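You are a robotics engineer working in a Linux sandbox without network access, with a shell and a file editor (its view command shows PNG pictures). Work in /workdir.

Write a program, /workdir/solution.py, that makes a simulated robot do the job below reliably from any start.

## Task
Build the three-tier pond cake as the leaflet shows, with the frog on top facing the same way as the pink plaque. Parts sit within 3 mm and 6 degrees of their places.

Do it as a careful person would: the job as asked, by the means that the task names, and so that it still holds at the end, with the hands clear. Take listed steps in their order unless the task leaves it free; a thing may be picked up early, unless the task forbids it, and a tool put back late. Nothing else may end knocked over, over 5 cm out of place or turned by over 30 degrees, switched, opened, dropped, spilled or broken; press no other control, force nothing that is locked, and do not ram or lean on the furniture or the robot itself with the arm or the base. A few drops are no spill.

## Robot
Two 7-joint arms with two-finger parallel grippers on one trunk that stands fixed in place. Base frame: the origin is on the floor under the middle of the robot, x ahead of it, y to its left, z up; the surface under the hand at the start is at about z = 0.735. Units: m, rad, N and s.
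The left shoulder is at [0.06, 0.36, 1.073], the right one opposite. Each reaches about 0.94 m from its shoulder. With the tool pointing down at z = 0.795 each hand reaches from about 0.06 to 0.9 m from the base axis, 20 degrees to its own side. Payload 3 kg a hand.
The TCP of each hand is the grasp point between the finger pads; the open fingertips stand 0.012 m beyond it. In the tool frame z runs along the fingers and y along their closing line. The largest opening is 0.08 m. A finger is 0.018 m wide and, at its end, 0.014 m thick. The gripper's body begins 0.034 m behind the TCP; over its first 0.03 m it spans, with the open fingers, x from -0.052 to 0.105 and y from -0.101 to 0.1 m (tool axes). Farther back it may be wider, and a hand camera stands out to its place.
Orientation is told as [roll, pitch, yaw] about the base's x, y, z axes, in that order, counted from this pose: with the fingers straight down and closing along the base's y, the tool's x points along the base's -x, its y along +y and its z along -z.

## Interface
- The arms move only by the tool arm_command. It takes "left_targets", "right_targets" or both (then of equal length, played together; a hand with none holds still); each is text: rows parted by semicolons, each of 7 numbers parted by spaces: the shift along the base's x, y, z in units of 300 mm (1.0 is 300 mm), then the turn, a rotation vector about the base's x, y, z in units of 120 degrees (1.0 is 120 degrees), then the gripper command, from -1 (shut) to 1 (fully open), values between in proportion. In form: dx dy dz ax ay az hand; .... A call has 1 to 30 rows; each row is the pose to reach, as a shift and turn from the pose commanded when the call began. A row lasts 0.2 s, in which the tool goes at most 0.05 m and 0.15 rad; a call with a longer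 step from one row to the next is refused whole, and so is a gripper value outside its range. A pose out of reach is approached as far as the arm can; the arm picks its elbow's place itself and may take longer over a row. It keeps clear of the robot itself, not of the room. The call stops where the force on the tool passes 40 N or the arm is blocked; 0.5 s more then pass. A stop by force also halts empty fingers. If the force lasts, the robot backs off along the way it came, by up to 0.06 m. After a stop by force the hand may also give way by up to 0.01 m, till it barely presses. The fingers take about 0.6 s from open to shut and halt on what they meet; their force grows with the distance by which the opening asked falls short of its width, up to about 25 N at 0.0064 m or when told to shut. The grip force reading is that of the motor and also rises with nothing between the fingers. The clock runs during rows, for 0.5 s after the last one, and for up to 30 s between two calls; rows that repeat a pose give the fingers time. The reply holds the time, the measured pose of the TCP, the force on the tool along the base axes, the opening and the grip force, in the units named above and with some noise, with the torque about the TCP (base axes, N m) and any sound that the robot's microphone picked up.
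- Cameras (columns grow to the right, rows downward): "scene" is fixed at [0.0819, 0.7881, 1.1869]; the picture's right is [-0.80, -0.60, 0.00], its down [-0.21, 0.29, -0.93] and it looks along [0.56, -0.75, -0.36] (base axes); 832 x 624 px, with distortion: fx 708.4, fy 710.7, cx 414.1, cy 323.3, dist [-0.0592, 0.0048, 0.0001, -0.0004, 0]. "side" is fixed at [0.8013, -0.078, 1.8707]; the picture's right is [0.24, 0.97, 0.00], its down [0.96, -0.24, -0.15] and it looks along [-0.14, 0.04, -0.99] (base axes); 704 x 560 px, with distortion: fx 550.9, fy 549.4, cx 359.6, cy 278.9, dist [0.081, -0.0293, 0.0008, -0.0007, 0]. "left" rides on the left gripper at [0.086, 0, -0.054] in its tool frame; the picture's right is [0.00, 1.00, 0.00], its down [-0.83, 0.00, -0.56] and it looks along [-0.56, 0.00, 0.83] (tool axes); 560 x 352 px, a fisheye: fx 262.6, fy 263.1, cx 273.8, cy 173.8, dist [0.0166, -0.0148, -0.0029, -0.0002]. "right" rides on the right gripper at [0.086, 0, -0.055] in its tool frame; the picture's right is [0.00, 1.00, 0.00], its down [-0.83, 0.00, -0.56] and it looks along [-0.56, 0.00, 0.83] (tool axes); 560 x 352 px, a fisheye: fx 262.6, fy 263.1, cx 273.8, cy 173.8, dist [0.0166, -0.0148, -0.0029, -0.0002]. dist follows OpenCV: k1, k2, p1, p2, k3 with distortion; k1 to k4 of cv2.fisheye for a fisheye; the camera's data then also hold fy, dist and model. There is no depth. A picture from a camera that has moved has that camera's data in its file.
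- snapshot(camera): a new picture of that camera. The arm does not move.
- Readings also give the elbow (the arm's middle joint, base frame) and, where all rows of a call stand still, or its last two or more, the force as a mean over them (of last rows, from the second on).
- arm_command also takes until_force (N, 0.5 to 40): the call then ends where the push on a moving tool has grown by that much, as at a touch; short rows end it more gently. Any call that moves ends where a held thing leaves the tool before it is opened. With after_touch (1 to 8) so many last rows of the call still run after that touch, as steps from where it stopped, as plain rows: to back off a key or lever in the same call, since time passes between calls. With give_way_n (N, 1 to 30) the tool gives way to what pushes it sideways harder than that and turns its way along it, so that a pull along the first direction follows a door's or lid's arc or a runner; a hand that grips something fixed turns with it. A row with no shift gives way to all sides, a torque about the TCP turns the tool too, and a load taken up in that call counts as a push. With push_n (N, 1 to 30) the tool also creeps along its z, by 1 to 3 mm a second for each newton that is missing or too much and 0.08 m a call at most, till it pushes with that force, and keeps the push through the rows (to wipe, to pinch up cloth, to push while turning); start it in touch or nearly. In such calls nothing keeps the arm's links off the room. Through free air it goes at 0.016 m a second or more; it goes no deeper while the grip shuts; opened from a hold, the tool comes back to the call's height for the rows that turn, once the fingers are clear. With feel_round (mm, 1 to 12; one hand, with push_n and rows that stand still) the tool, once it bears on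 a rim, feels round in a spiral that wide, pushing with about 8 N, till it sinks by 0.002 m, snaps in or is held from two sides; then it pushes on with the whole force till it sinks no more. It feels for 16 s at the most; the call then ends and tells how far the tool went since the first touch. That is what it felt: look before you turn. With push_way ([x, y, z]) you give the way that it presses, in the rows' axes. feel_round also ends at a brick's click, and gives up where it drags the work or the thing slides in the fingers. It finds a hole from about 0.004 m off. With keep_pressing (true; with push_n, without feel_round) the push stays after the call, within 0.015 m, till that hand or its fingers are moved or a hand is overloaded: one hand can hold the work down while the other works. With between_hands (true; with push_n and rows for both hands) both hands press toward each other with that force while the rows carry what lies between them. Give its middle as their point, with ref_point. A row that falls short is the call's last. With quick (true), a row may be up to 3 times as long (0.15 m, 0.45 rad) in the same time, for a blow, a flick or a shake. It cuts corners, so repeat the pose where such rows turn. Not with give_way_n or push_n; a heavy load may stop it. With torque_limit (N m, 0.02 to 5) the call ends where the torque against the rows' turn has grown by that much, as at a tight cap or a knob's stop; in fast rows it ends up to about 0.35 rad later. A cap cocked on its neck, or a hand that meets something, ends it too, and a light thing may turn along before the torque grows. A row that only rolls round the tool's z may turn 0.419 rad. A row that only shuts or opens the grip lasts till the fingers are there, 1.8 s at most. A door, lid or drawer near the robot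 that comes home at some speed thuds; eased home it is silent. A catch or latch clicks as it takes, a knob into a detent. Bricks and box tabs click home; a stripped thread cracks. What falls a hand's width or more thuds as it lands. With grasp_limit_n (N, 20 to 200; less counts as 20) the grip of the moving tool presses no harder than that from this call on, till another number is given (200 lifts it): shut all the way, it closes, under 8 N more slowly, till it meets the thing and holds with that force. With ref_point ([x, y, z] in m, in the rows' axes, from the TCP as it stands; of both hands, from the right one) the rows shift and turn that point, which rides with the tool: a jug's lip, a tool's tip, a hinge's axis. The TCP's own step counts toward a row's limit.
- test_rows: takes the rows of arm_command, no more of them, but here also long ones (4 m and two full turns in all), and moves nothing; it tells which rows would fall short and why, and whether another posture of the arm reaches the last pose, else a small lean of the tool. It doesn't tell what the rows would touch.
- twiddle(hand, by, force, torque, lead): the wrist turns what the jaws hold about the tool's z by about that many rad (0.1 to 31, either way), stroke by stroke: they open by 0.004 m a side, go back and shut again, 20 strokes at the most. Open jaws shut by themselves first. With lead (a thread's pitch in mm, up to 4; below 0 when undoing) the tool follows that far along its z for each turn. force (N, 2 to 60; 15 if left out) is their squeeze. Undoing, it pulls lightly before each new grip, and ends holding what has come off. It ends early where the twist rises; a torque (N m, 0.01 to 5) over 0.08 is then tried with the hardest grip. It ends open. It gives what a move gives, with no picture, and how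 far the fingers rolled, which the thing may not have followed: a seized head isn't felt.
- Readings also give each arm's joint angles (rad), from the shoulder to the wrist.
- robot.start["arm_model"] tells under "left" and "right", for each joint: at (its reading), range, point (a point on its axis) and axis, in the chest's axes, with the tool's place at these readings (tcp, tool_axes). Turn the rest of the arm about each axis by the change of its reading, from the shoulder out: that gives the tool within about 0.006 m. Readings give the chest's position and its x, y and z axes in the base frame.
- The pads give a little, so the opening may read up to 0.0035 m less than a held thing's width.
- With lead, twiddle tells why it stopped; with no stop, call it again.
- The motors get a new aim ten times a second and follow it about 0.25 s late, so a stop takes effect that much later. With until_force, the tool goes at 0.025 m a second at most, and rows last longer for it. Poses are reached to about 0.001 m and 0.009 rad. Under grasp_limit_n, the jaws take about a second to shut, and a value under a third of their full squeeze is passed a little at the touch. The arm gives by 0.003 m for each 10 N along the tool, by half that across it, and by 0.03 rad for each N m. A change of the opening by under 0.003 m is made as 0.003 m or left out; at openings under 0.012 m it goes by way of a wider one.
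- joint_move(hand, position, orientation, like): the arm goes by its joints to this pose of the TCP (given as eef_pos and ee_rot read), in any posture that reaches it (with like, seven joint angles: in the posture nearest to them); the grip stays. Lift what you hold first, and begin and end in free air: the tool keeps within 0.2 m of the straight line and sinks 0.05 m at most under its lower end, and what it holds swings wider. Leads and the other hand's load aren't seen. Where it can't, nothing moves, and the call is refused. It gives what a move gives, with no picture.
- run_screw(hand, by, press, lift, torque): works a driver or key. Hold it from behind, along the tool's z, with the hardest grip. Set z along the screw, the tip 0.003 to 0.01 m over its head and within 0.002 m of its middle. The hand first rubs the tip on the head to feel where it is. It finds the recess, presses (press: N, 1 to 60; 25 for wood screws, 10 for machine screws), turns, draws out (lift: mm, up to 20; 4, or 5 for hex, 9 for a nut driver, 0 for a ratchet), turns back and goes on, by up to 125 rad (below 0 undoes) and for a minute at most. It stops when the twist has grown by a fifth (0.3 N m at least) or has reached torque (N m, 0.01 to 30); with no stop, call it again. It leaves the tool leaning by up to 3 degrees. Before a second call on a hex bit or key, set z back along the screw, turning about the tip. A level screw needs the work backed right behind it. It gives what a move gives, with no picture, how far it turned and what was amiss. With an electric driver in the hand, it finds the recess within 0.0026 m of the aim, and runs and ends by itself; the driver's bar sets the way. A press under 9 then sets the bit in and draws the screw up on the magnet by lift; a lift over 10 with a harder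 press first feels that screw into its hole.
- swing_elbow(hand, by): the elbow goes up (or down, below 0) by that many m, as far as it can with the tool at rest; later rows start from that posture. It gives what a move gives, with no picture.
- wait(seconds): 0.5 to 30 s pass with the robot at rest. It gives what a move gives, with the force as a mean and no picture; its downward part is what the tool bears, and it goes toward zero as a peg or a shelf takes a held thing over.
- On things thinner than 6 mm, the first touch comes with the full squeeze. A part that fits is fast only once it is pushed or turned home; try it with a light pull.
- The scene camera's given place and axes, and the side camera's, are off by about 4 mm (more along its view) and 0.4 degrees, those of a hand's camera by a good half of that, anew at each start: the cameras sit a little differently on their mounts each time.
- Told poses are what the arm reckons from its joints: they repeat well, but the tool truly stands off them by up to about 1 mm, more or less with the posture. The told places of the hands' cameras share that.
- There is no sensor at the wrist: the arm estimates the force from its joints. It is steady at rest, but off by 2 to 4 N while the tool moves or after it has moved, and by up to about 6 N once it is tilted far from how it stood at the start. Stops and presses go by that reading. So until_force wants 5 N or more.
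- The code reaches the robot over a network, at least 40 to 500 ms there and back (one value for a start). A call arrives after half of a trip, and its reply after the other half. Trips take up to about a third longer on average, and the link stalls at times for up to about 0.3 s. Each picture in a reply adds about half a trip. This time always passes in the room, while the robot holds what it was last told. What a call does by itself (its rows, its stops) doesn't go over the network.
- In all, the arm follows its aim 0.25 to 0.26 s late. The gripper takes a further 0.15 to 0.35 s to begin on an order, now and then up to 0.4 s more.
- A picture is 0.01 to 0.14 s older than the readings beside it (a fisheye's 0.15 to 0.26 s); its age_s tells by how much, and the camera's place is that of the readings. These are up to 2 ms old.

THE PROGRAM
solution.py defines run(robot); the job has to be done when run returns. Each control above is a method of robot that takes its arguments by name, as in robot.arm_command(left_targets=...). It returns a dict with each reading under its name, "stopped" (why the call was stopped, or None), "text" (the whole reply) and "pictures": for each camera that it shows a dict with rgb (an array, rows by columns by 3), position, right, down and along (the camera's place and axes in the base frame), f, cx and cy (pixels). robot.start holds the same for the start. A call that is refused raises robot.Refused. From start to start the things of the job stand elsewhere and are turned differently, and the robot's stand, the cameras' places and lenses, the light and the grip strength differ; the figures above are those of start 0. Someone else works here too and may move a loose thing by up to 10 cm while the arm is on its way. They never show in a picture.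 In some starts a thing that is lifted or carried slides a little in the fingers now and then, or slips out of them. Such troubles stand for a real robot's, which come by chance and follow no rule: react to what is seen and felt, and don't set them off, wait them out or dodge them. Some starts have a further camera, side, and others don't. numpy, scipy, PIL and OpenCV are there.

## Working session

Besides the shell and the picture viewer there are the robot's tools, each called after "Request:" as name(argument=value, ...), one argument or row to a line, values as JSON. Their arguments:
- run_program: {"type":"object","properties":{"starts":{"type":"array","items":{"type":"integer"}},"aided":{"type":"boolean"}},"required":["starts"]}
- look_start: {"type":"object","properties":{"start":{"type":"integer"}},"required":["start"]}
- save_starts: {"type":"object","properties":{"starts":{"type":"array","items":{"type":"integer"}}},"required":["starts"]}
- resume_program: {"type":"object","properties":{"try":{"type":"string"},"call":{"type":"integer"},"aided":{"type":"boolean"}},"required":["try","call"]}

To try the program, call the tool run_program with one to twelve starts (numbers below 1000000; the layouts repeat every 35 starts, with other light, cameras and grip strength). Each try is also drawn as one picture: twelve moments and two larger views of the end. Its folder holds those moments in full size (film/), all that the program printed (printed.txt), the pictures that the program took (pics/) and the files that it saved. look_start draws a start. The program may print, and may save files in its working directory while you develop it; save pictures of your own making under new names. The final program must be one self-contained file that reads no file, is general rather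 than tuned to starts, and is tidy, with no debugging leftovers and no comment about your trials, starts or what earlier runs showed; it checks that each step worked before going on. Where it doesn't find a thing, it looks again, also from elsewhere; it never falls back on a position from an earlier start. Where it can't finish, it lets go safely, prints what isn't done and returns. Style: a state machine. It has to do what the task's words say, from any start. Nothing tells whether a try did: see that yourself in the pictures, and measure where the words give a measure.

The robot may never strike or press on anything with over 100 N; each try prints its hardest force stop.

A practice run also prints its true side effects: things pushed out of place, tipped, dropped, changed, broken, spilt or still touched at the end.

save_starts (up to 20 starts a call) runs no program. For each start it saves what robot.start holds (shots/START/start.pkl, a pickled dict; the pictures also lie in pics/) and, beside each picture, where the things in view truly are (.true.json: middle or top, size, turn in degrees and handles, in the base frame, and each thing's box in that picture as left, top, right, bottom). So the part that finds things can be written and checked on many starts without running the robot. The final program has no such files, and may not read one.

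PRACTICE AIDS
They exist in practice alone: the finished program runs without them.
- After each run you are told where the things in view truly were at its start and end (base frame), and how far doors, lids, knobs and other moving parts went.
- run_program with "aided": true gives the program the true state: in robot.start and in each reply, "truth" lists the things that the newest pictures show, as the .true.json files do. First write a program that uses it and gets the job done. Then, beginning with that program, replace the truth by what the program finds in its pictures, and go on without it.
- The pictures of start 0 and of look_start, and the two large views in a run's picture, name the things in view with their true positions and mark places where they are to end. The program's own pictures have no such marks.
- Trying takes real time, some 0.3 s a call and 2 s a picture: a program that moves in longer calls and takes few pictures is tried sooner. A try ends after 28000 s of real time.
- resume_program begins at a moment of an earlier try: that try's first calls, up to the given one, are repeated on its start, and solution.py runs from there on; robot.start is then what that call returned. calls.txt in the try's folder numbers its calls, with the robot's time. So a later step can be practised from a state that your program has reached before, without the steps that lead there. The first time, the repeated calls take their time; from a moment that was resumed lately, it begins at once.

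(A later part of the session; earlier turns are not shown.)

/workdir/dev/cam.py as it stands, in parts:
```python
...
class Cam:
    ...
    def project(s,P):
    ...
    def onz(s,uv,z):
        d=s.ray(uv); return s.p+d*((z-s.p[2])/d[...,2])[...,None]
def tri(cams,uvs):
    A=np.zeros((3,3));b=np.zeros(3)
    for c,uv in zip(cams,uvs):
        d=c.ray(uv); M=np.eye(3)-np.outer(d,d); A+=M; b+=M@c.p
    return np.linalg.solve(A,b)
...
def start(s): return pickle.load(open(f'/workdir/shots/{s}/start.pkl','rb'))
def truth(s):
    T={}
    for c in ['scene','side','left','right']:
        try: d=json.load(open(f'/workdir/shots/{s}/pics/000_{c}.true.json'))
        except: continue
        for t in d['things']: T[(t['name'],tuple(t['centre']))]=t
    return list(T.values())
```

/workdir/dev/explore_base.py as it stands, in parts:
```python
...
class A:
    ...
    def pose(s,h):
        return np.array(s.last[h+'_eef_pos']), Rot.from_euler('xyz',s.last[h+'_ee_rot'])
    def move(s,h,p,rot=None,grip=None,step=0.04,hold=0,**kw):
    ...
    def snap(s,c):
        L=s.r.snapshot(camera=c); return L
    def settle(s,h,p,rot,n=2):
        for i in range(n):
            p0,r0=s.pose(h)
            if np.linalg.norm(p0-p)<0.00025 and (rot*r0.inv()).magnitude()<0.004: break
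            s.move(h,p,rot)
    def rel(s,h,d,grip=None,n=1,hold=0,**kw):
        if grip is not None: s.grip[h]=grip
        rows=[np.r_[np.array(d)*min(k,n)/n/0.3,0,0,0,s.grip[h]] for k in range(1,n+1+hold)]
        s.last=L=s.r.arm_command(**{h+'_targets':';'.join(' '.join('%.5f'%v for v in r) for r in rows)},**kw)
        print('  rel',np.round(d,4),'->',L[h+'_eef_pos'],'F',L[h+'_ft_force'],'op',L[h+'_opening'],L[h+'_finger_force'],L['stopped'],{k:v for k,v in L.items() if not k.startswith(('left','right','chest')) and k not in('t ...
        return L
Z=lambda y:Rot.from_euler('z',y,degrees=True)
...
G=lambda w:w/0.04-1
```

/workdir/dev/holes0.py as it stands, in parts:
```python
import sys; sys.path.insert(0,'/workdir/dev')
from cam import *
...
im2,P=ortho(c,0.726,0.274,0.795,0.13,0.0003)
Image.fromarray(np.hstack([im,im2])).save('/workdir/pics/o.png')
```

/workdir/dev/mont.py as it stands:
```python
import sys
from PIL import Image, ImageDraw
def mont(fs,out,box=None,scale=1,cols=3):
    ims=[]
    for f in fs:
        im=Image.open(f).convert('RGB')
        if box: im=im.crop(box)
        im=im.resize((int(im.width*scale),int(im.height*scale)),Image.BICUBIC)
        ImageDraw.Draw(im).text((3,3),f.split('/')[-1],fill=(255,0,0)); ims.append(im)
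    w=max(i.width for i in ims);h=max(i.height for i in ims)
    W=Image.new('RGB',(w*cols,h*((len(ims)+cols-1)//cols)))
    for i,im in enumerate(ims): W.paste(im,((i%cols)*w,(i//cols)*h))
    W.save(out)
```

```bash
cd /workdir; tail -2 runs/007_start2/calls.txt; ls runs/007_start2/pics/*.png | tail -12| tr '\n' ' '; python3 -c "
import sys,glob; sys.path.insert(0,'dev')
from mont import *
fs=sorted(glob.glob('runs/007_start2/pics/*.png'))
fs=[f for f in fs if 'scene' not in f][-8:]
mont([fs[i] for i in (0,2,3,4,5,7)],'pics/m1.png',(100,40,460,352),1.7,3)
"
cat dev/explore_base.py > solution.py; cat >> solution.py <<'E'
def run(robot):
    a=A(robot)
    def pick(h,src,hz,w,yaw=0):
        p=np.array([*src,hz]); r=Z(yaw)
        a.move(h,[*a.pose(h)[0][:2],1.03]); a.move(h,[*src,1.03],r,grip=G(w)); a.move(h,p+[0,0,0.04],r); a.snap(h)
        a.move(h,p,r,step=0.015); a.settle(h,p,r,3); a.snap(h)
        a.rel(h,[0,0,0],grip=-1,grasp_limit_n=20); a.rel(h,[0,0,0],hold=2); a.snap(h)
        a.rel(h,[0,0,0.03],n=4,hold=2); a.move(h,[*src,1.05],r)
    def place(h,dst,z,w,depth,yaw=0,fine=True):
        r=Z(yaw); q=np.array([*dst,z+depth+0.004])
        a.move(h,[*q[:2],1.05],r); a.move(h,q,r); a.settle(h,q,r,4); a.snap(h)
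        for k in range(int(depth/0.003)+5): 
            L=a.rel(h,[0,0,-0.003],hold=1)
            if L[h+'_ft_force'][2]>7: break
        print('want z',z); a.snap(h)
        a.rel(h,[0,0,0],grip=G(w)); a.snap(h); a.rel(h,[0,0,0.06],n=4); a.snap(h)
    c=np.array([0.5685,0.025]); f=-177
    print('== small'); pick('left',(0.761,0.207),0.760,0.08); place('left',c,0.025+0.934,0.08,0.013)
    print('== pad'); pick('left',(0.408,0.398),0.749,0.08); place('left',c,0.014+0.934+0.036,0.08,0.015)
    a.move('left',[0.5,0.35,1.05])
    print('== frog'); pick('right',(0.431,-0.348),0.765,0.05,yaw=33); place('right',c,0.030+0.934+0.036+0.003,0.05,0.013,yaw=f+360)
    a.snap('scene')
E
```

```text
150 181.0 s snapshot
151 181.4 s snapshot
runs/007_start2/pics/127_left.png runs/007_start2/pics/129_left.png runs/007_start2/pics/134_left.png runs/007_start2/pics/139_left.png runs/007_start2/pics/143_left.png runs/007_start2/pics/149_right.png runs/007_start2/pics/150_scene.png runs/007_start2/pics/159_left.png runs/007_start2/pics/172_left.png runs/007_start2/pics/174_left.png runs/007_start2/pics/177_left.png runs/007_start2/pics/178_scene.png 
```

View /workdir/pics/m1.png

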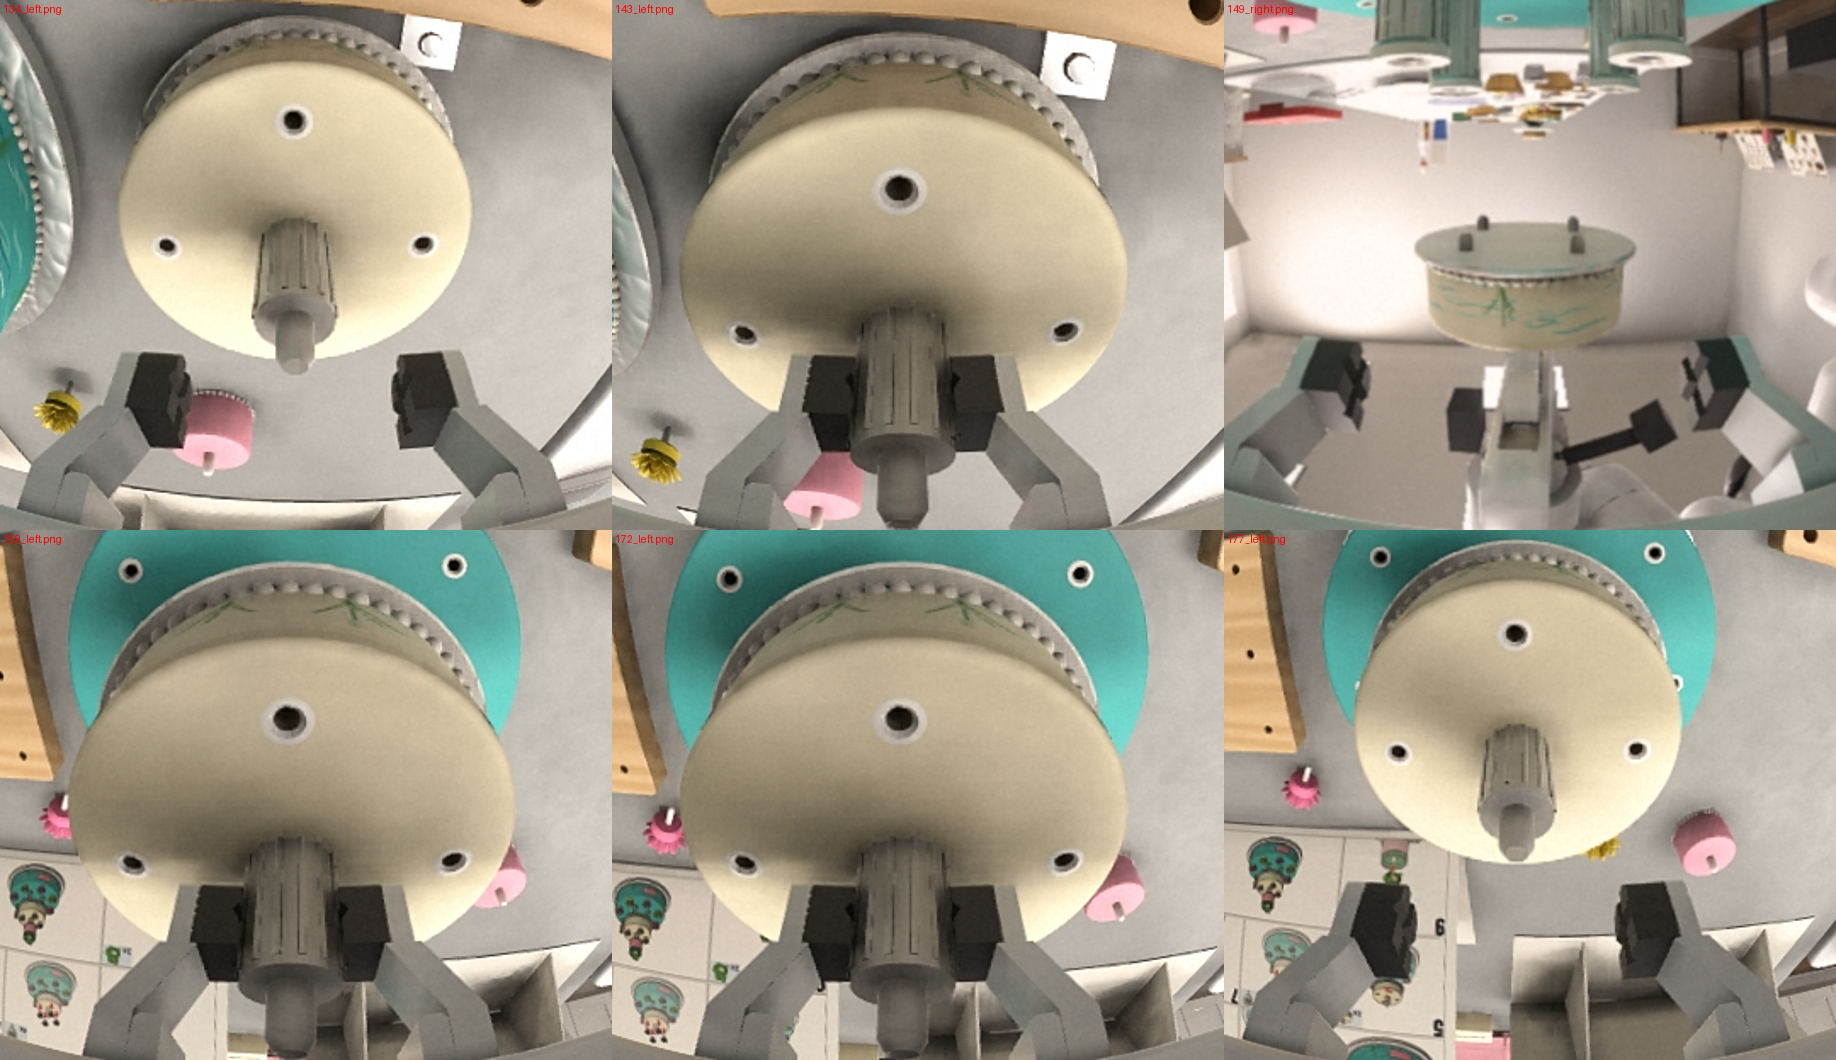

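Request:
resume_program(
  try="007_start2",
  call=151,
  aided=true,
)

```text
start 2: the program ran to its end; ended at 309 s after 104 calls; force stops 0; side effects: none; picture: runs/008_start2/film.png
truly, at the start (base frame, m): large show cake middle [0.569, 0.025, 0.771], turned -87.0 degrees; cake pillar middle [0.521, 0.382, 0.765], turned 123.0 degrees; cake pillar middle [0.69, 0.277, 0.765], turned -103.0 degrees; cake pillar middle [0.407, 0.308, 0.765], turned -160.0 degrees; cake pillar middle [0.4, 0.242, 0.765], turned -100.0 degrees; middle cake tier middle [0.57, 0.251, 0.787], turned 94.0 degrees; small cake tier middle [0.761, 0.207, 0.76], turned 25.0 degrees; lily pad middle [0.408, 0.398, 0.742], turned 122.0 degrees; sugar frog middle [0.431, -0.348, 0.754], turned 123.0 degrees; white sugar lily middle [0.459, -0.463, 0.753], turned -31.0 degrees; pink sugar lily middle [0.413, -0.287, 0.755], turned 177.0 degrees; yellow sugar lily middle [0.432, -0.166, 0.755], turned 160.0 degrees; white sugar lily middle [0.732, -0.342, 0.753], turned 166.0 degrees; yellow sugar lily middle [0.747, 0.1, 0.755], turned -88.0 degrees; white sugar lily middle [0.476, -0.216, 0.753], turned 26.0 degrees; pink sugar lily middle [0.397, -0.229, 0.755], turned 57.0 degrees
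truly, at the end (base frame, m): large show cake middle [0.569, 0.025, 0.771], turned -87.0 degrees; cake pillar middle [0.601, -0.004, 0.821], turned 122.0 degrees; cake pillar middle [0.54, -0.007, 0.821], turned -105.0 degrees; cake pillar middle [0.598, 0.057, 0.821], turned -160.0 degrees; cake pillar middle [0.537, 0.054, 0.821], turned -102.0 degrees; middle cake tier middle [0.569, 0.025, 0.894], turned 93.0 degrees; small cake tier middle [0.569, 0.025, 0.957], turned 24.0 degrees; lily pad middle [0.57, 0.025, 0.975], turned 122.0 degrees; sugar frog middle [0.57, 0.025, 0.99], turned -87.0 degrees; white sugar lily middle [0.459, -0.463, 0.753], turned -31.0 degrees; pink sugar lily middle [0.413, -0.287, 0.755], turned 177.0 degrees; yellow sugar lily middle [0.432, -0.166, 0.755], turned 160.0 degrees; white sugar lily middle [0.732, -0.342, 0.753], turned 166.0 degrees; yellow sugar lily middle [0.747, 0.1, 0.755], turned -88.0 degrees; white sugar lily middle [0.476, -0.216, 0.753], turned 26.0 degrees; pink sugar lily middle [0.397, -0.229, 0.755], turned 57.0 degrees
20.4 None {'t': 239.3}
  rel [ 0.     0.    -0.003] -> [0.569, 0.0254, 0.9999] F [1.4, -1.6, 0.4] op 0.0528 19.9 None {'t': 250.8}
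  rel [ 0.     0.    -0.003] -> [0.5692, 0.0253, 0.9965] F [0.9, -1.6, -0.4] op 0.0528 20.6 None {'t': 252.0}
  rel [ 0.     0.    -0.003] -> [0.569, 0.0252, 0.9936] F [1.1, -3.3, 1.2] op 0.0528 19.9 None {'t': 253.1}
  rel [ 0.     0.    -0.003] -> [0.569, 0.0252, 0.9907] F [1.1, -1.5, 0.7] op 0.0528 20.5 None {'t': 254.3}
  rel [ 0.     0.    -0.003] -> [0.569, 0.0251, 0.9877] F [0.1, -3.0, 0.1] op 0.0528 20.3 None {'t': 255.4}
  rel [ 0.     0.    -0.003] -> [0.569, 0.0251, 0.9852] F [-0.2, -2.1, -0.2] op 0.0528 20.2 None {'t': 256.7}
  rel [ 0.     0.    -0.003] -> [0.5692, 0.0251, 0.9821] F [0.2, -1.4, 2.9] op 0.0528 20.1 None {'t': 257.9}
  rel [ 0.     0.    -0.003] -> [0.5693, 0.025, 0.9821] F [-0.9, -0.5, 7.8] op 0.0528 20.3 None {'t': 259.0}
want z 0.9840000000000001
  rel [0 0 0] -> [0.5693, 0.025, 0.9821] F [0.1, -1.6, 1.5] op 0.0796 0.1 None {'t': 261.1}
  rel [0.   0.   0.06] -> [0.5691, 0.0256, 1.0392] F [0.7, -0.3, 0.1] op 0.0796 0.0 None {'t': 263.2}
== frog
  rel [0 0 0] -> [0.4312, -0.3475, 0.7655] F [0.4, 0.3, -0.4] op 0.0282 17.2 None {'t': 278.5}
  rel [0 0 0] -> [0.4312, -0.3474, 0.7655] F [0.5, 0.1, -0.3] op 0.0282 17.2 None {'t': 279.9}
  rel [0.   0.   0.03] -> [0.4307, -0.3476, 0.7953] F [-0.3, -0.1, -1.7] op 0.0282 16.4 None {'t': 282.2}
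  rel [ 0.     0.    -0.003] -> [0.5688, 0.0246, 1.0168] F [-1.4, 0.7, -1.1] op 0.0282 16.6 None {'t': 296.1}
  rel [ 0.     0.    -0.003] -> [0.5687, 0.0247, 1.0132] F [-0.9, 0.9, -0.4] op 0.0282 16.9 None {'t': 297.2}
  rel [ 0.     0.    -0.003] -> [0.5688, 0.0245, 1.0104] F [-0.3, -0.5, -0.5] op 0.0282 16.3 None {'t': 298.4}
  rel [ 0.     0.    -0.003] -> [0.5686, 0.0244, 1.0075] F [0.4, 0.5, -0.2] op 0.0282 16.7 None {'t': 299.5}
  rel [ 0.     0.    -0.003] -> [0.5686, 0.0245, 1.004] F [0.6, 0.6, -0.8] op 0.0282 16.0 None {'t': 300.6}
  rel [ 0.     0.    -0.003] -> [0.5685, 0.0246, 1.0012] F [0.3, 0.7, -1.0] op 0.0282 16.9 None {'t': 301.8}
  rel [ 0.     0.    -0.003] -> [0.5685, 0.0247, 1.001] F [-0.6, 0.0, 4.2] op 0.0282 17.0 None {'t': 302.9}
  rel [ 0.     0.    -0.003] -> [0.5686, 0.0248, 1.001] F [-1.3, -0.8, 7.4] op 0.0282 16.4 None {'t': 304.0}
want z 1.003
  rel [0 0 0] -> [0.5685, 0.0247, 1.001] F [0.8, 0.8, -1.5] op 0.0502 0.0 None {'t': 306.1}
  rel [0.   0.   0.06] -> [0.5686, 0.0247, 1.0555] F [-0.2, -0.1, -0.2] op 0.0502 0.0 None {'t': 308.0}
```

```bash
cd /workdir; grep -A14 "== small" runs/008_start2/printed.txt | cut -c1-110; python3 -c "
import sys; sys.path.insert(0,'dev')
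from cam import *
for s in range(35):
    T=truth(s)
    print(s,[(t['name'],t['centre'],t['size'],t['yaw'],t['tilt']) for t in T if t['tilt']!=0])
"
python3 -c "
import sys,glob; sys.path.insert(0,'dev')
from mont import *
fs=sorted(glob.glob('runs/008_start2/pics/*.png'))
fs=[f for f in fs if 'scene' not in f and 'side' not in f and '000' not in f]
print(len(fs))
fs=fs[-21:]
mont([fs[i] for i in (0,2,3,5,6,7,9,10,12,13,14,16,17,19,20)],'pics/m1.png',(160,110,390,345),1.5,5)
"
```

```text
== small
  rel [0 0 0] -> [0.7613, 0.2072, 0.7606] F [3.0, -1.8, 1.2] op 0.054 16.8 None {'t': 194.5}
  rel [0 0 0] -> [0.7613, 0.2072, 0.7606] F [3.0, -1.8, 1.2] op 0.054 16.6 None {'t': 195.8}
  rel [0.   0.   0.03] -> [0.7611, 0.2073, 0.7905] F [1.2, -1.3, -0.3] op 0.054 16.9 None {'t': 198.1}
  rel [ 0.     0.    -0.003] -> [0.5686, 0.0251, 0.9735] F [0.2, -1.4, -0.4] op 0.054 20.9 None {'t': 209.2}
  rel [ 0.     0.    -0.003] -> [0.5687, 0.025, 0.9709] F [0.8, -1.8, -0.9] op 0.054 21.1 None {'t': 210.4}
  rel [ 0.     0.    -0.003] -> [0.5688, 0.025, 0.968] F [0.8, -2.6, 0.7] op 0.054 20.7 None {'t': 211.5}
  rel [ 0.     0.    -0.003] -> [0.5686, 0.0251, 0.9643] F [1.6, -1.9, 2.3] op 0.054 20.4 None {'t': 212.6}
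  rel [ 0.     0.    -0.003] -> [0.5689, 0.025, 0.9616] F [2.3, -3.0, 0.1] op 0.054 20.7 None {'t': 213.8}
  rel [ 0.     0.    -0.003] -> [0.5689, 0.025, 0.9586] F [1.1, -2.9, 0.1] op 0.054 20.7 None {'t': 214.9}
  rel [ 0.     0.    -0.003] -> [0.5685, 0.0245, 0.9576] F [-1.5, -1.9, 3.8] op 0.054 20.7 None {'t': 216.1}
  rel [ 0.     0.    -0.003] -> [0.569, 0.0241, 0.9575] F [-2.6, -1.0, 9.6] op 0.054 20.5 None {'t': 217.2}
want z 0.9590000000000001
  rel [0 0 0] -> [0.5689, 0.0242, 0.9575] F [0.2, -2.2, 0.0] op 0.08 0.0 None {'t': 219.4}
  rel [0.   0.   0.06] -> [0.5683, 0.0255, 1.0133] F [1.0, -2.1, -0.7] op 0.08 0.0 None {'t': 221.3}
0 []
1 []
2 []
3 []
4 []
5 [('cake pillar', [0.55, 0.212, 0.745], [0.02, 0.02, 0.061], -75.0, 90)]
6 [('white sugar lily', [0.798, -0.201, 0.746], [0.022, 0.022, 0.037], 94.0, 90), ('white sugar lily', [0.61, -0.522, 0.746], [0.022, 0.022, 0.037], -70.0, 90)]
7 []
8 [('white sugar lily', [0.673, -0.437, 0.746], [0.022, 0.022, 0.037], 4.0, 90)]
9 []
10 []
11 []
12 []
13 []
14 [('white sugar lily', [0.785, -0.248, 0.746], [0.022, 0.022, 0.037], -68.0, 90), ('yellow sugar lily', [0.722, -0.116, 0.748], [0.027, 0.027, 0.039], 10.0, 90)]
15 [('yellow sugar lily', [0.518, -0.226, 0.749], [0.027, 0.027, 0.039], -95.0, 90)]
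16 [('white sugar lily', [0.734, -0.308, 0.746], [0.022, 0.022, 0.037], -67.0, 90)]
17 []
18 [('cake pillar', [0.348, 0.255, 0.745], [0.02, 0.02, 0.061], -99.0, 90)]
19 []
20 []
21 []
22 [('white sugar lily', [0.683, -0.173, 0.746], [0.022, 0.022, 0.037], -139.0, 90)]
23 []
24 []
25 []
26 [('cake pillar', [0.653, 0.449, 0.745], [0.02, 0.02, 0.061], 169.0, 90), ('white sugar lily', [0.664, -0.466, 0.753], [0.022, 0.022, 0.037], 7.0, 180)]
27 [('cake pillar', [0.528, 0.11, 0.745], [0.02, 0.02, 0.061], -62.0, 90), ('pink sugar lily', [0.684, -0.557, 0.755], [0.027, 0.027, 0.039], -106.0, 180)]
28 [('white sugar lily', [0.476, -0.276, 0.746], [0.022, 0.022, 0.037], 13.0, 90)]
29 [('white sugar lily', [0.526, -0.126, 0.746], [0.022, 0.022, 0.037], 47.0, 90)]
30 [('white sugar lily', [0.636, -0.136, 0.746], [0.022, 0.022, 0.037], 100.0, 90)]
31 []
32 []
33 [('cake pillar', [0.636, 0.355, 0.745], [0.02, 0.02, 0.061], -71.0, 90)]
34 []
21
```

View /workdir/pics/m1.png

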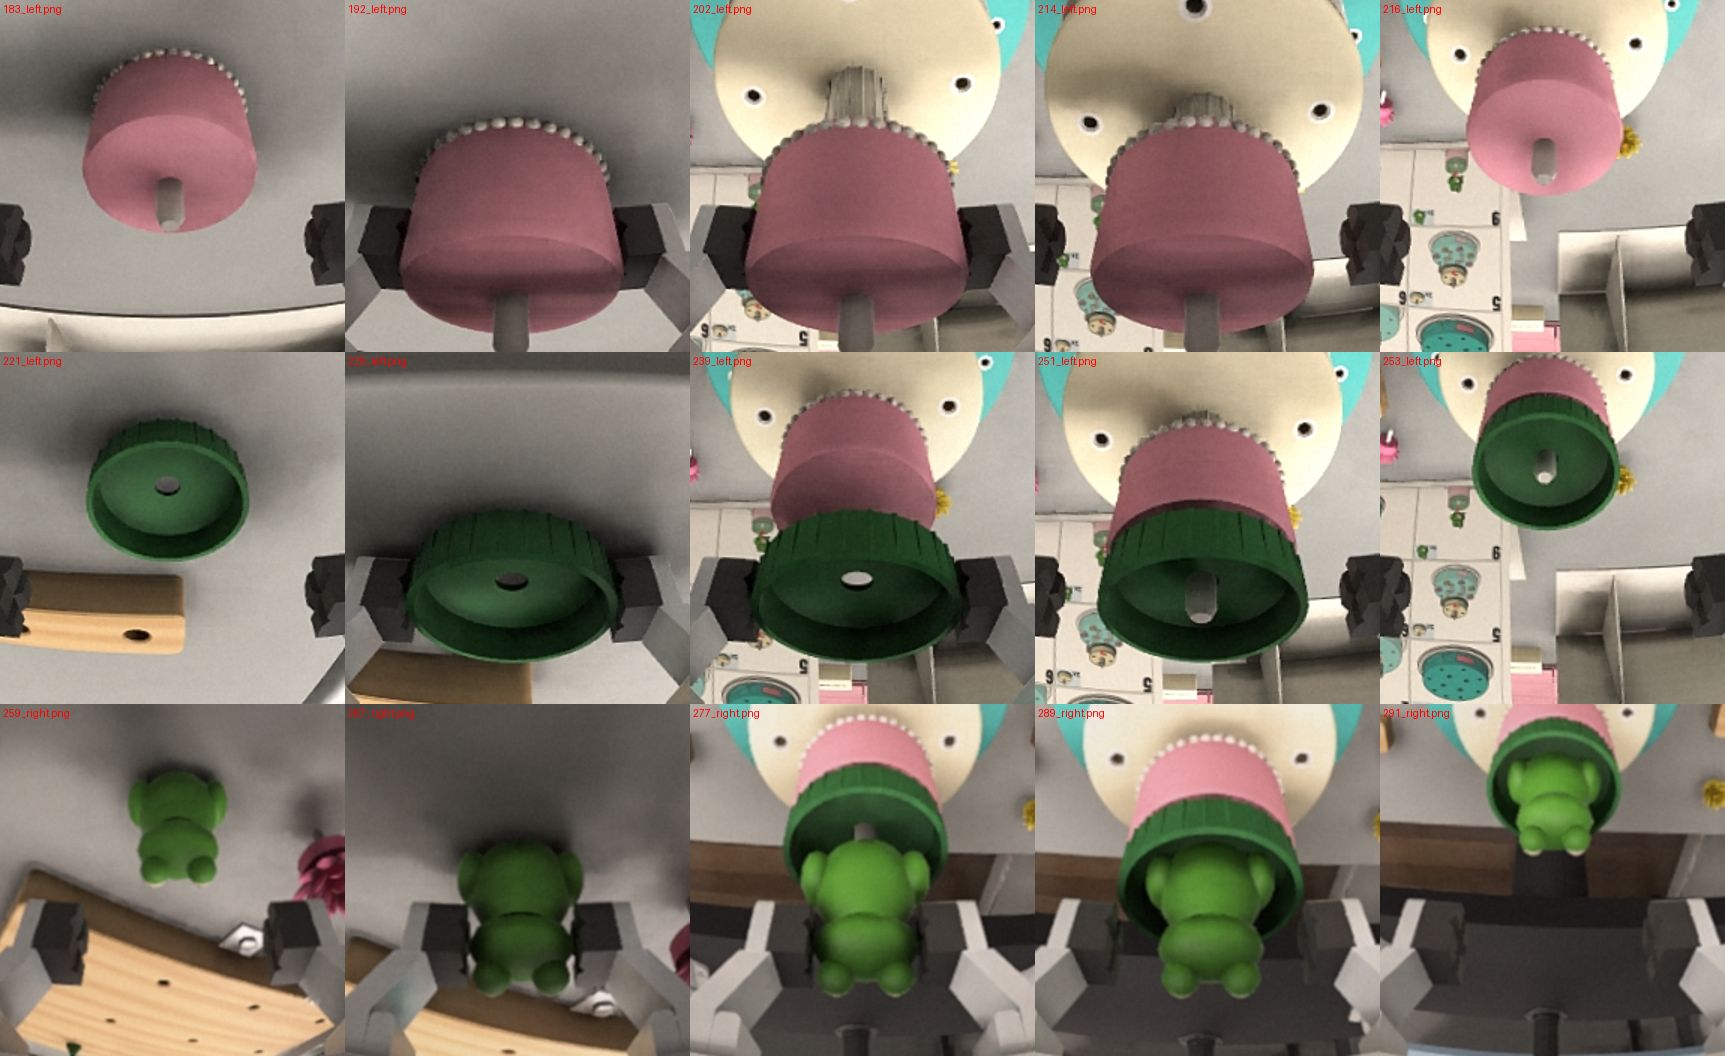

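```bash
cd /workdir; cat > dev/lay.py <<'E'
import sys; sys.path.insert(0,'/workdir/dev')
from cam import *
res=0.003
X,Yy=np.meshgrid(np.arange(1.3,0.1,-res),np.arange(0.65,-0.75,-res),indexing='ij')
P=np.stack([X,Yy,np.full_like(X,0.745)],-1)
ims=[]
for s in range(35):
    st=start(s); c=Cam(st['pictures']['side']); uv=c.project(P).astype(np.float32)
    im=cv2.remap(c.rgb,uv[...,0],uv[...,1],cv2.INTER_LINEAR); cv2.putText(im,str(s),(5,20),0,0.7,(255,0,0),2); ims.append(im)
ims.append(ims[0]*0)
for k in range(3):
    Image.fromarray(np.vstack([np.hstack(ims[k*12+r*4:k*12+r*4+4]) for r in range(3)])).save(f'/workdir/pics/lay{k}.png')
import collections
D=collections.defaultdict(list)
for s in range(35):
    for t in truth(s):
        x,y=t['centre'][:2]; D[t['name']].append((x,y,np.hypot(x-0.06,y-0.36),np.hypot(x-0.06,y+0.36)))
for k,v in D.items():
    v=np.array(v); m=v[:,2:].min(1); print(k,'x',v[:,0].min(),v[:,0].max(),'y',v[:,1].min(),v[:,1].max(),'near-arm reach top5',np.round(np.sort(m)[-5:],3),'min',m.min().round(3))
E
python3 dev/lay.py
```

```text
large show cake x 0.425 0.735 y -0.091 0.025 near-arm reach top5 [0.711 0.711 0.725 0.745 0.756] min 0.458
cake pillar x 0.307 0.945 y -0.104 0.482 near-arm reach top5 [0.858 0.865 0.884 0.886 0.889] min 0.297
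middle cake tier x 0.558 0.917 y 0.064 0.335 near-arm reach top5 [0.824 0.828 0.838 0.839 0.88 ] min 0.51
small cake tier x 0.381 0.938 y 0.059 0.456 near-arm reach top5 [0.837 0.848 0.864 0.869 0.879] min 0.327
lily pad x 0.309 0.873 y 0.062 0.446 near-arm reach top5 [0.606 0.614 0.632 0.657 0.846] min 0.294
sugar frog x 0.326 0.7 y -0.583 0.146 near-arm reach top5 [0.519 0.547 0.592 0.595 0.658] min 0.293
white sugar lily x 0.29 0.837 y -0.576 0.183 near-arm reach top5 [0.755 0.762 0.765 0.777 0.796] min 0.236
pink sugar lily x 0.317 0.85 y -0.567 0.1 near-arm reach top5 [0.739 0.748 0.749 0.751 0.791] min 0.27
yellow sugar lily x 0.3 0.862 y -0.59 0.112 near-arm reach top5 [0.732 0.735 0.749 0.765 0.807] min 0.24
```

View /workdir/pics/lay1.png

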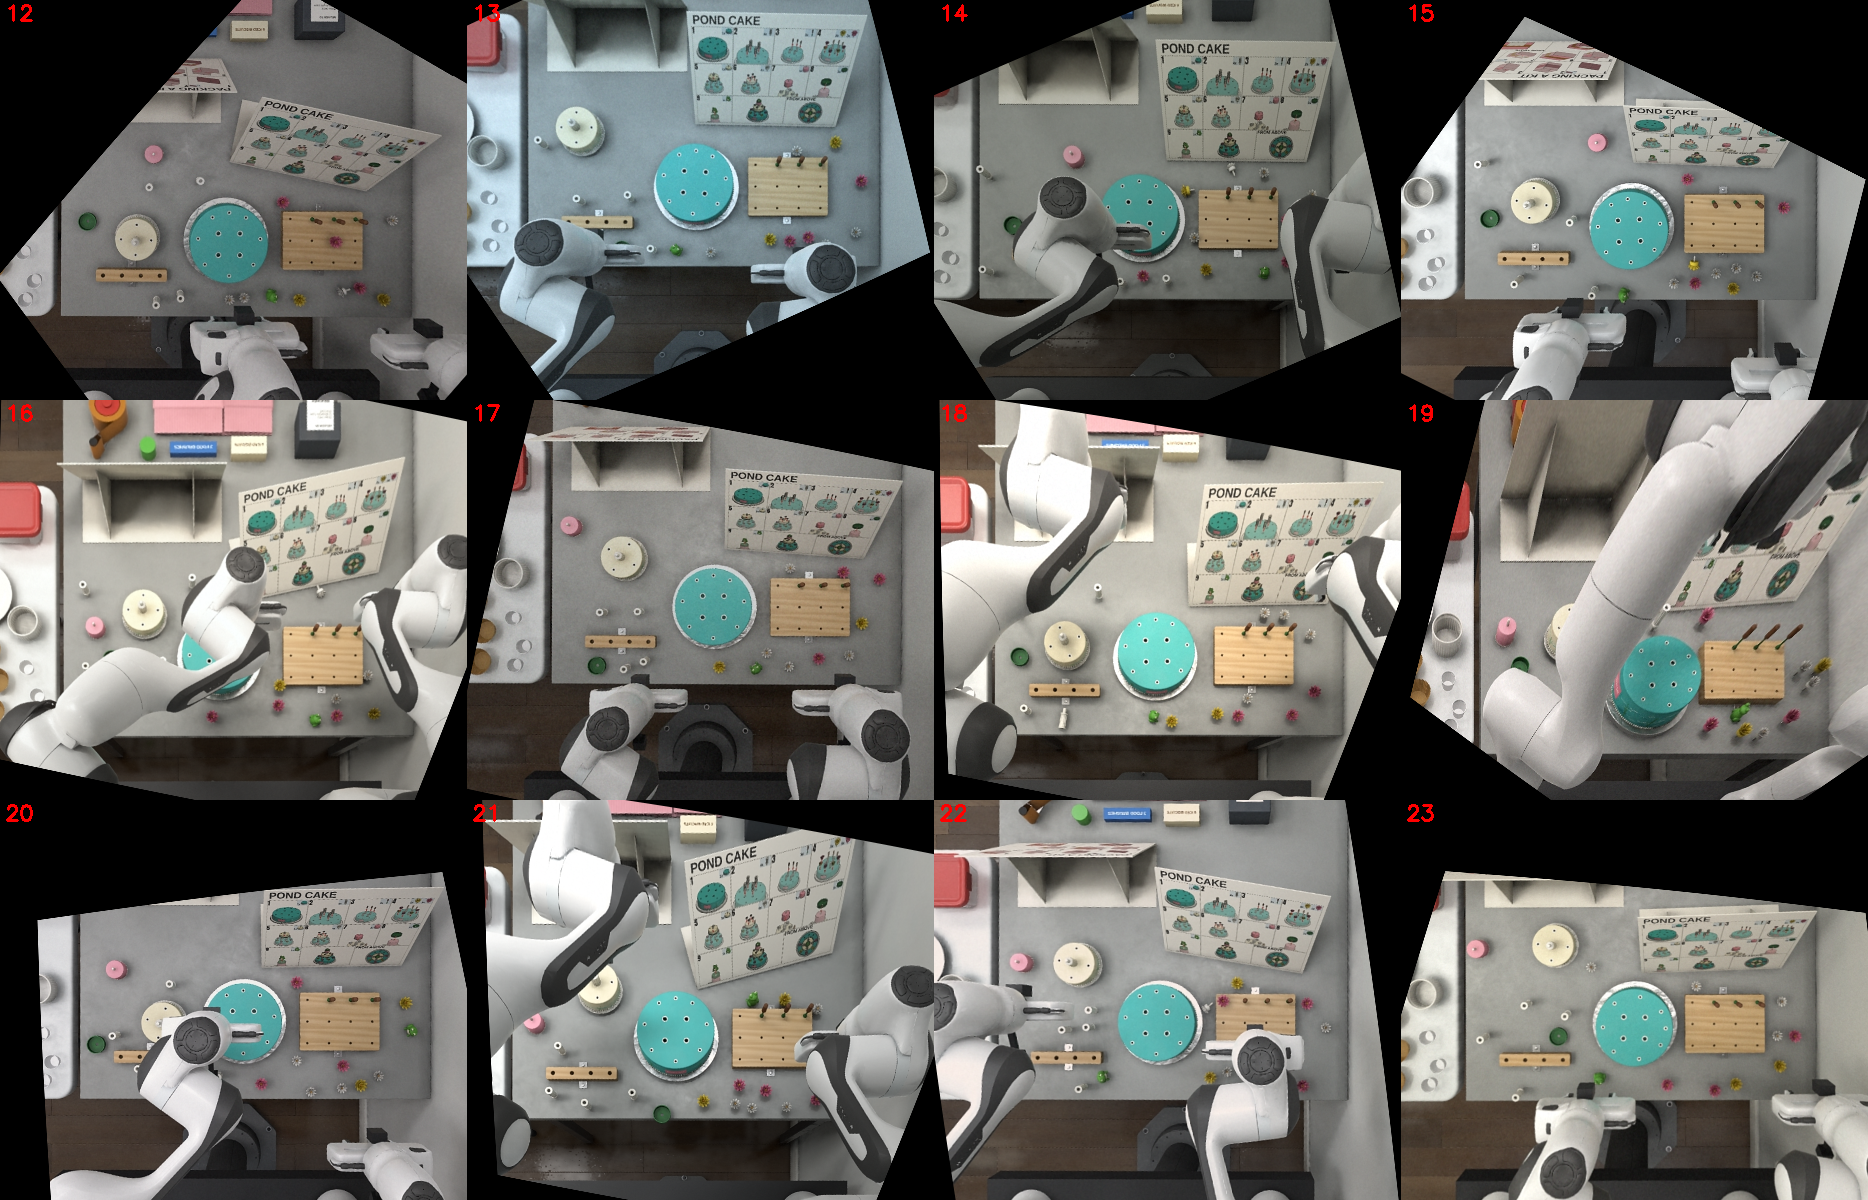

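View /workdir/pics/lay2.png

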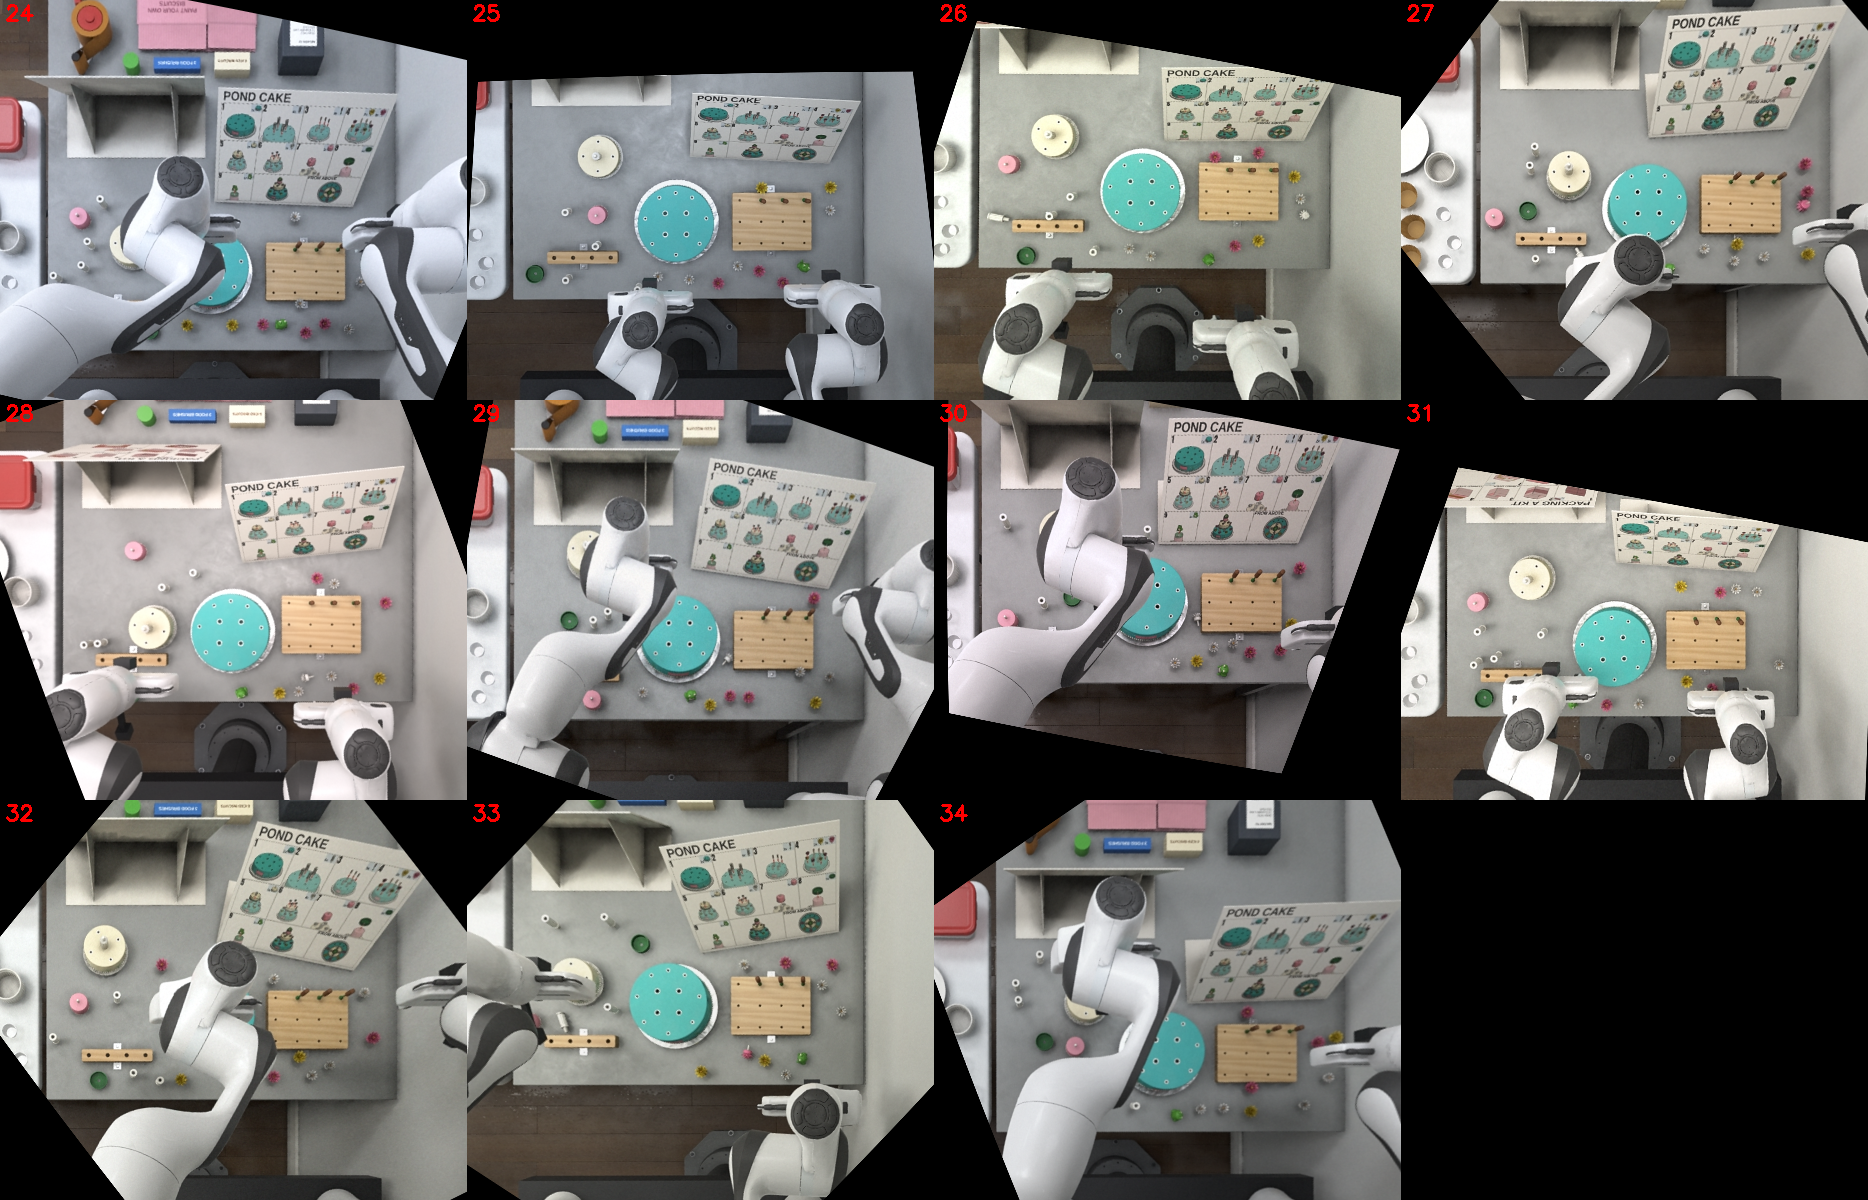

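View /workdir/pics/lay0.png

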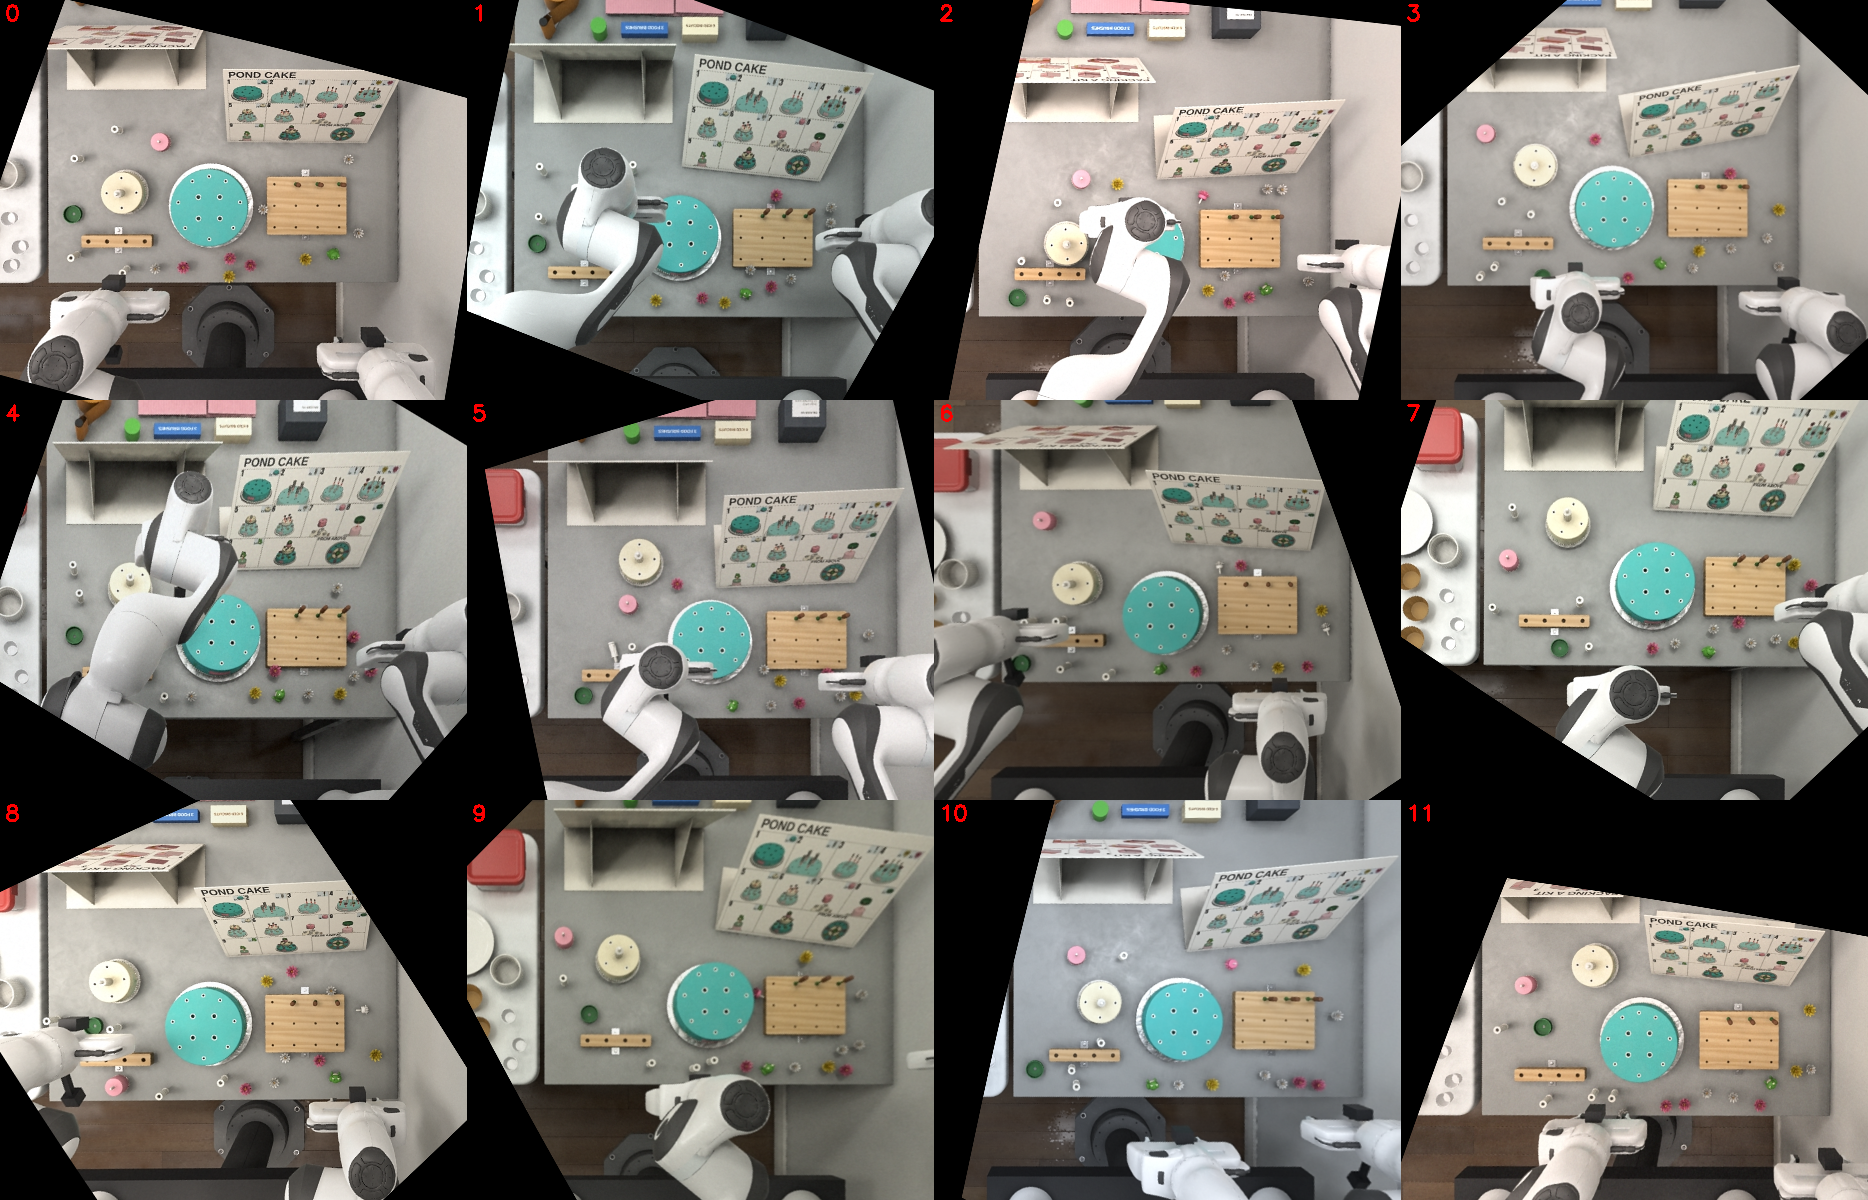

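```bash
cd /workdir; cat > dev/room0.py <<'E'
import sys; sys.path.insert(0,'/workdir/dev')
from cam import *
st=start(0); a=Cam(st['pictures']['scene']); b=Cam(st['pictures']['side'])
def ortho(c,x0,x1,y0,y1,z,res):
    X,Yy=np.meshgrid(np.arange(x1,x0,-res),np.arange(y1,y0,-res),indexing='ij')
    uv=c.project(np.stack([X,Yy,np.full_like(X,z)],-1)).astype(np.float32)
    im=cv2.remap(c.rgb,uv[...,0],uv[...,1],cv2.INTER_CUBIC); g=im.copy()
    for x in np.arange(np.ceil(x0*20)/20,x1,0.05):
        r=int((x1-x)/res); cv2.line(g,(0,r),(3000,r),(255,255,0)); cv2.putText(im,'%.2f'%x,(0,r),0,0.4,(255,0,0))
    for y in np.arange(np.ceil(y0*20)/20,y1,0.05):
        r=int((y1-y)/res); cv2.line(g,(r,0),(r,3000),(255,255,0)); cv2.putText(im,'%.2f'%y,(r,12),0,0.35,(255,0,0))
    return cv2.addWeighted(im,0.75,g,0.25,0)
Image.fromarray(ortho(b,0.40,1.2,-0.62,0.6,0.761,0.0008)).save('/workdir/pics/o.png')
print('packing top right corner',tri([a,b],[(209,169),(477,527)]))
print('wall foot (scene, z=0)',a.onz(np.array([[480.,536],[700,612]]),0.0))
print('wall foot (side, z=0)',b.onz(np.array([[188.,230],[178,170]]),0.0))
E
python3 dev/room0.py
```

```text
packing top right corner [1.07595822 0.03277253 1.00667734]
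wall foot (scene, z=0) [[ 0.86420978 -0.55016124  0.        ]
 [ 0.30698894 -0.61195381  0.        ]]
wall foot (side, z=0) [[ 2.25021052e-01 -5.45641000e-01  2.22044605e-16]
 [ 6.00488671e-03 -5.35954156e-01  0.00000000e+00]]
```

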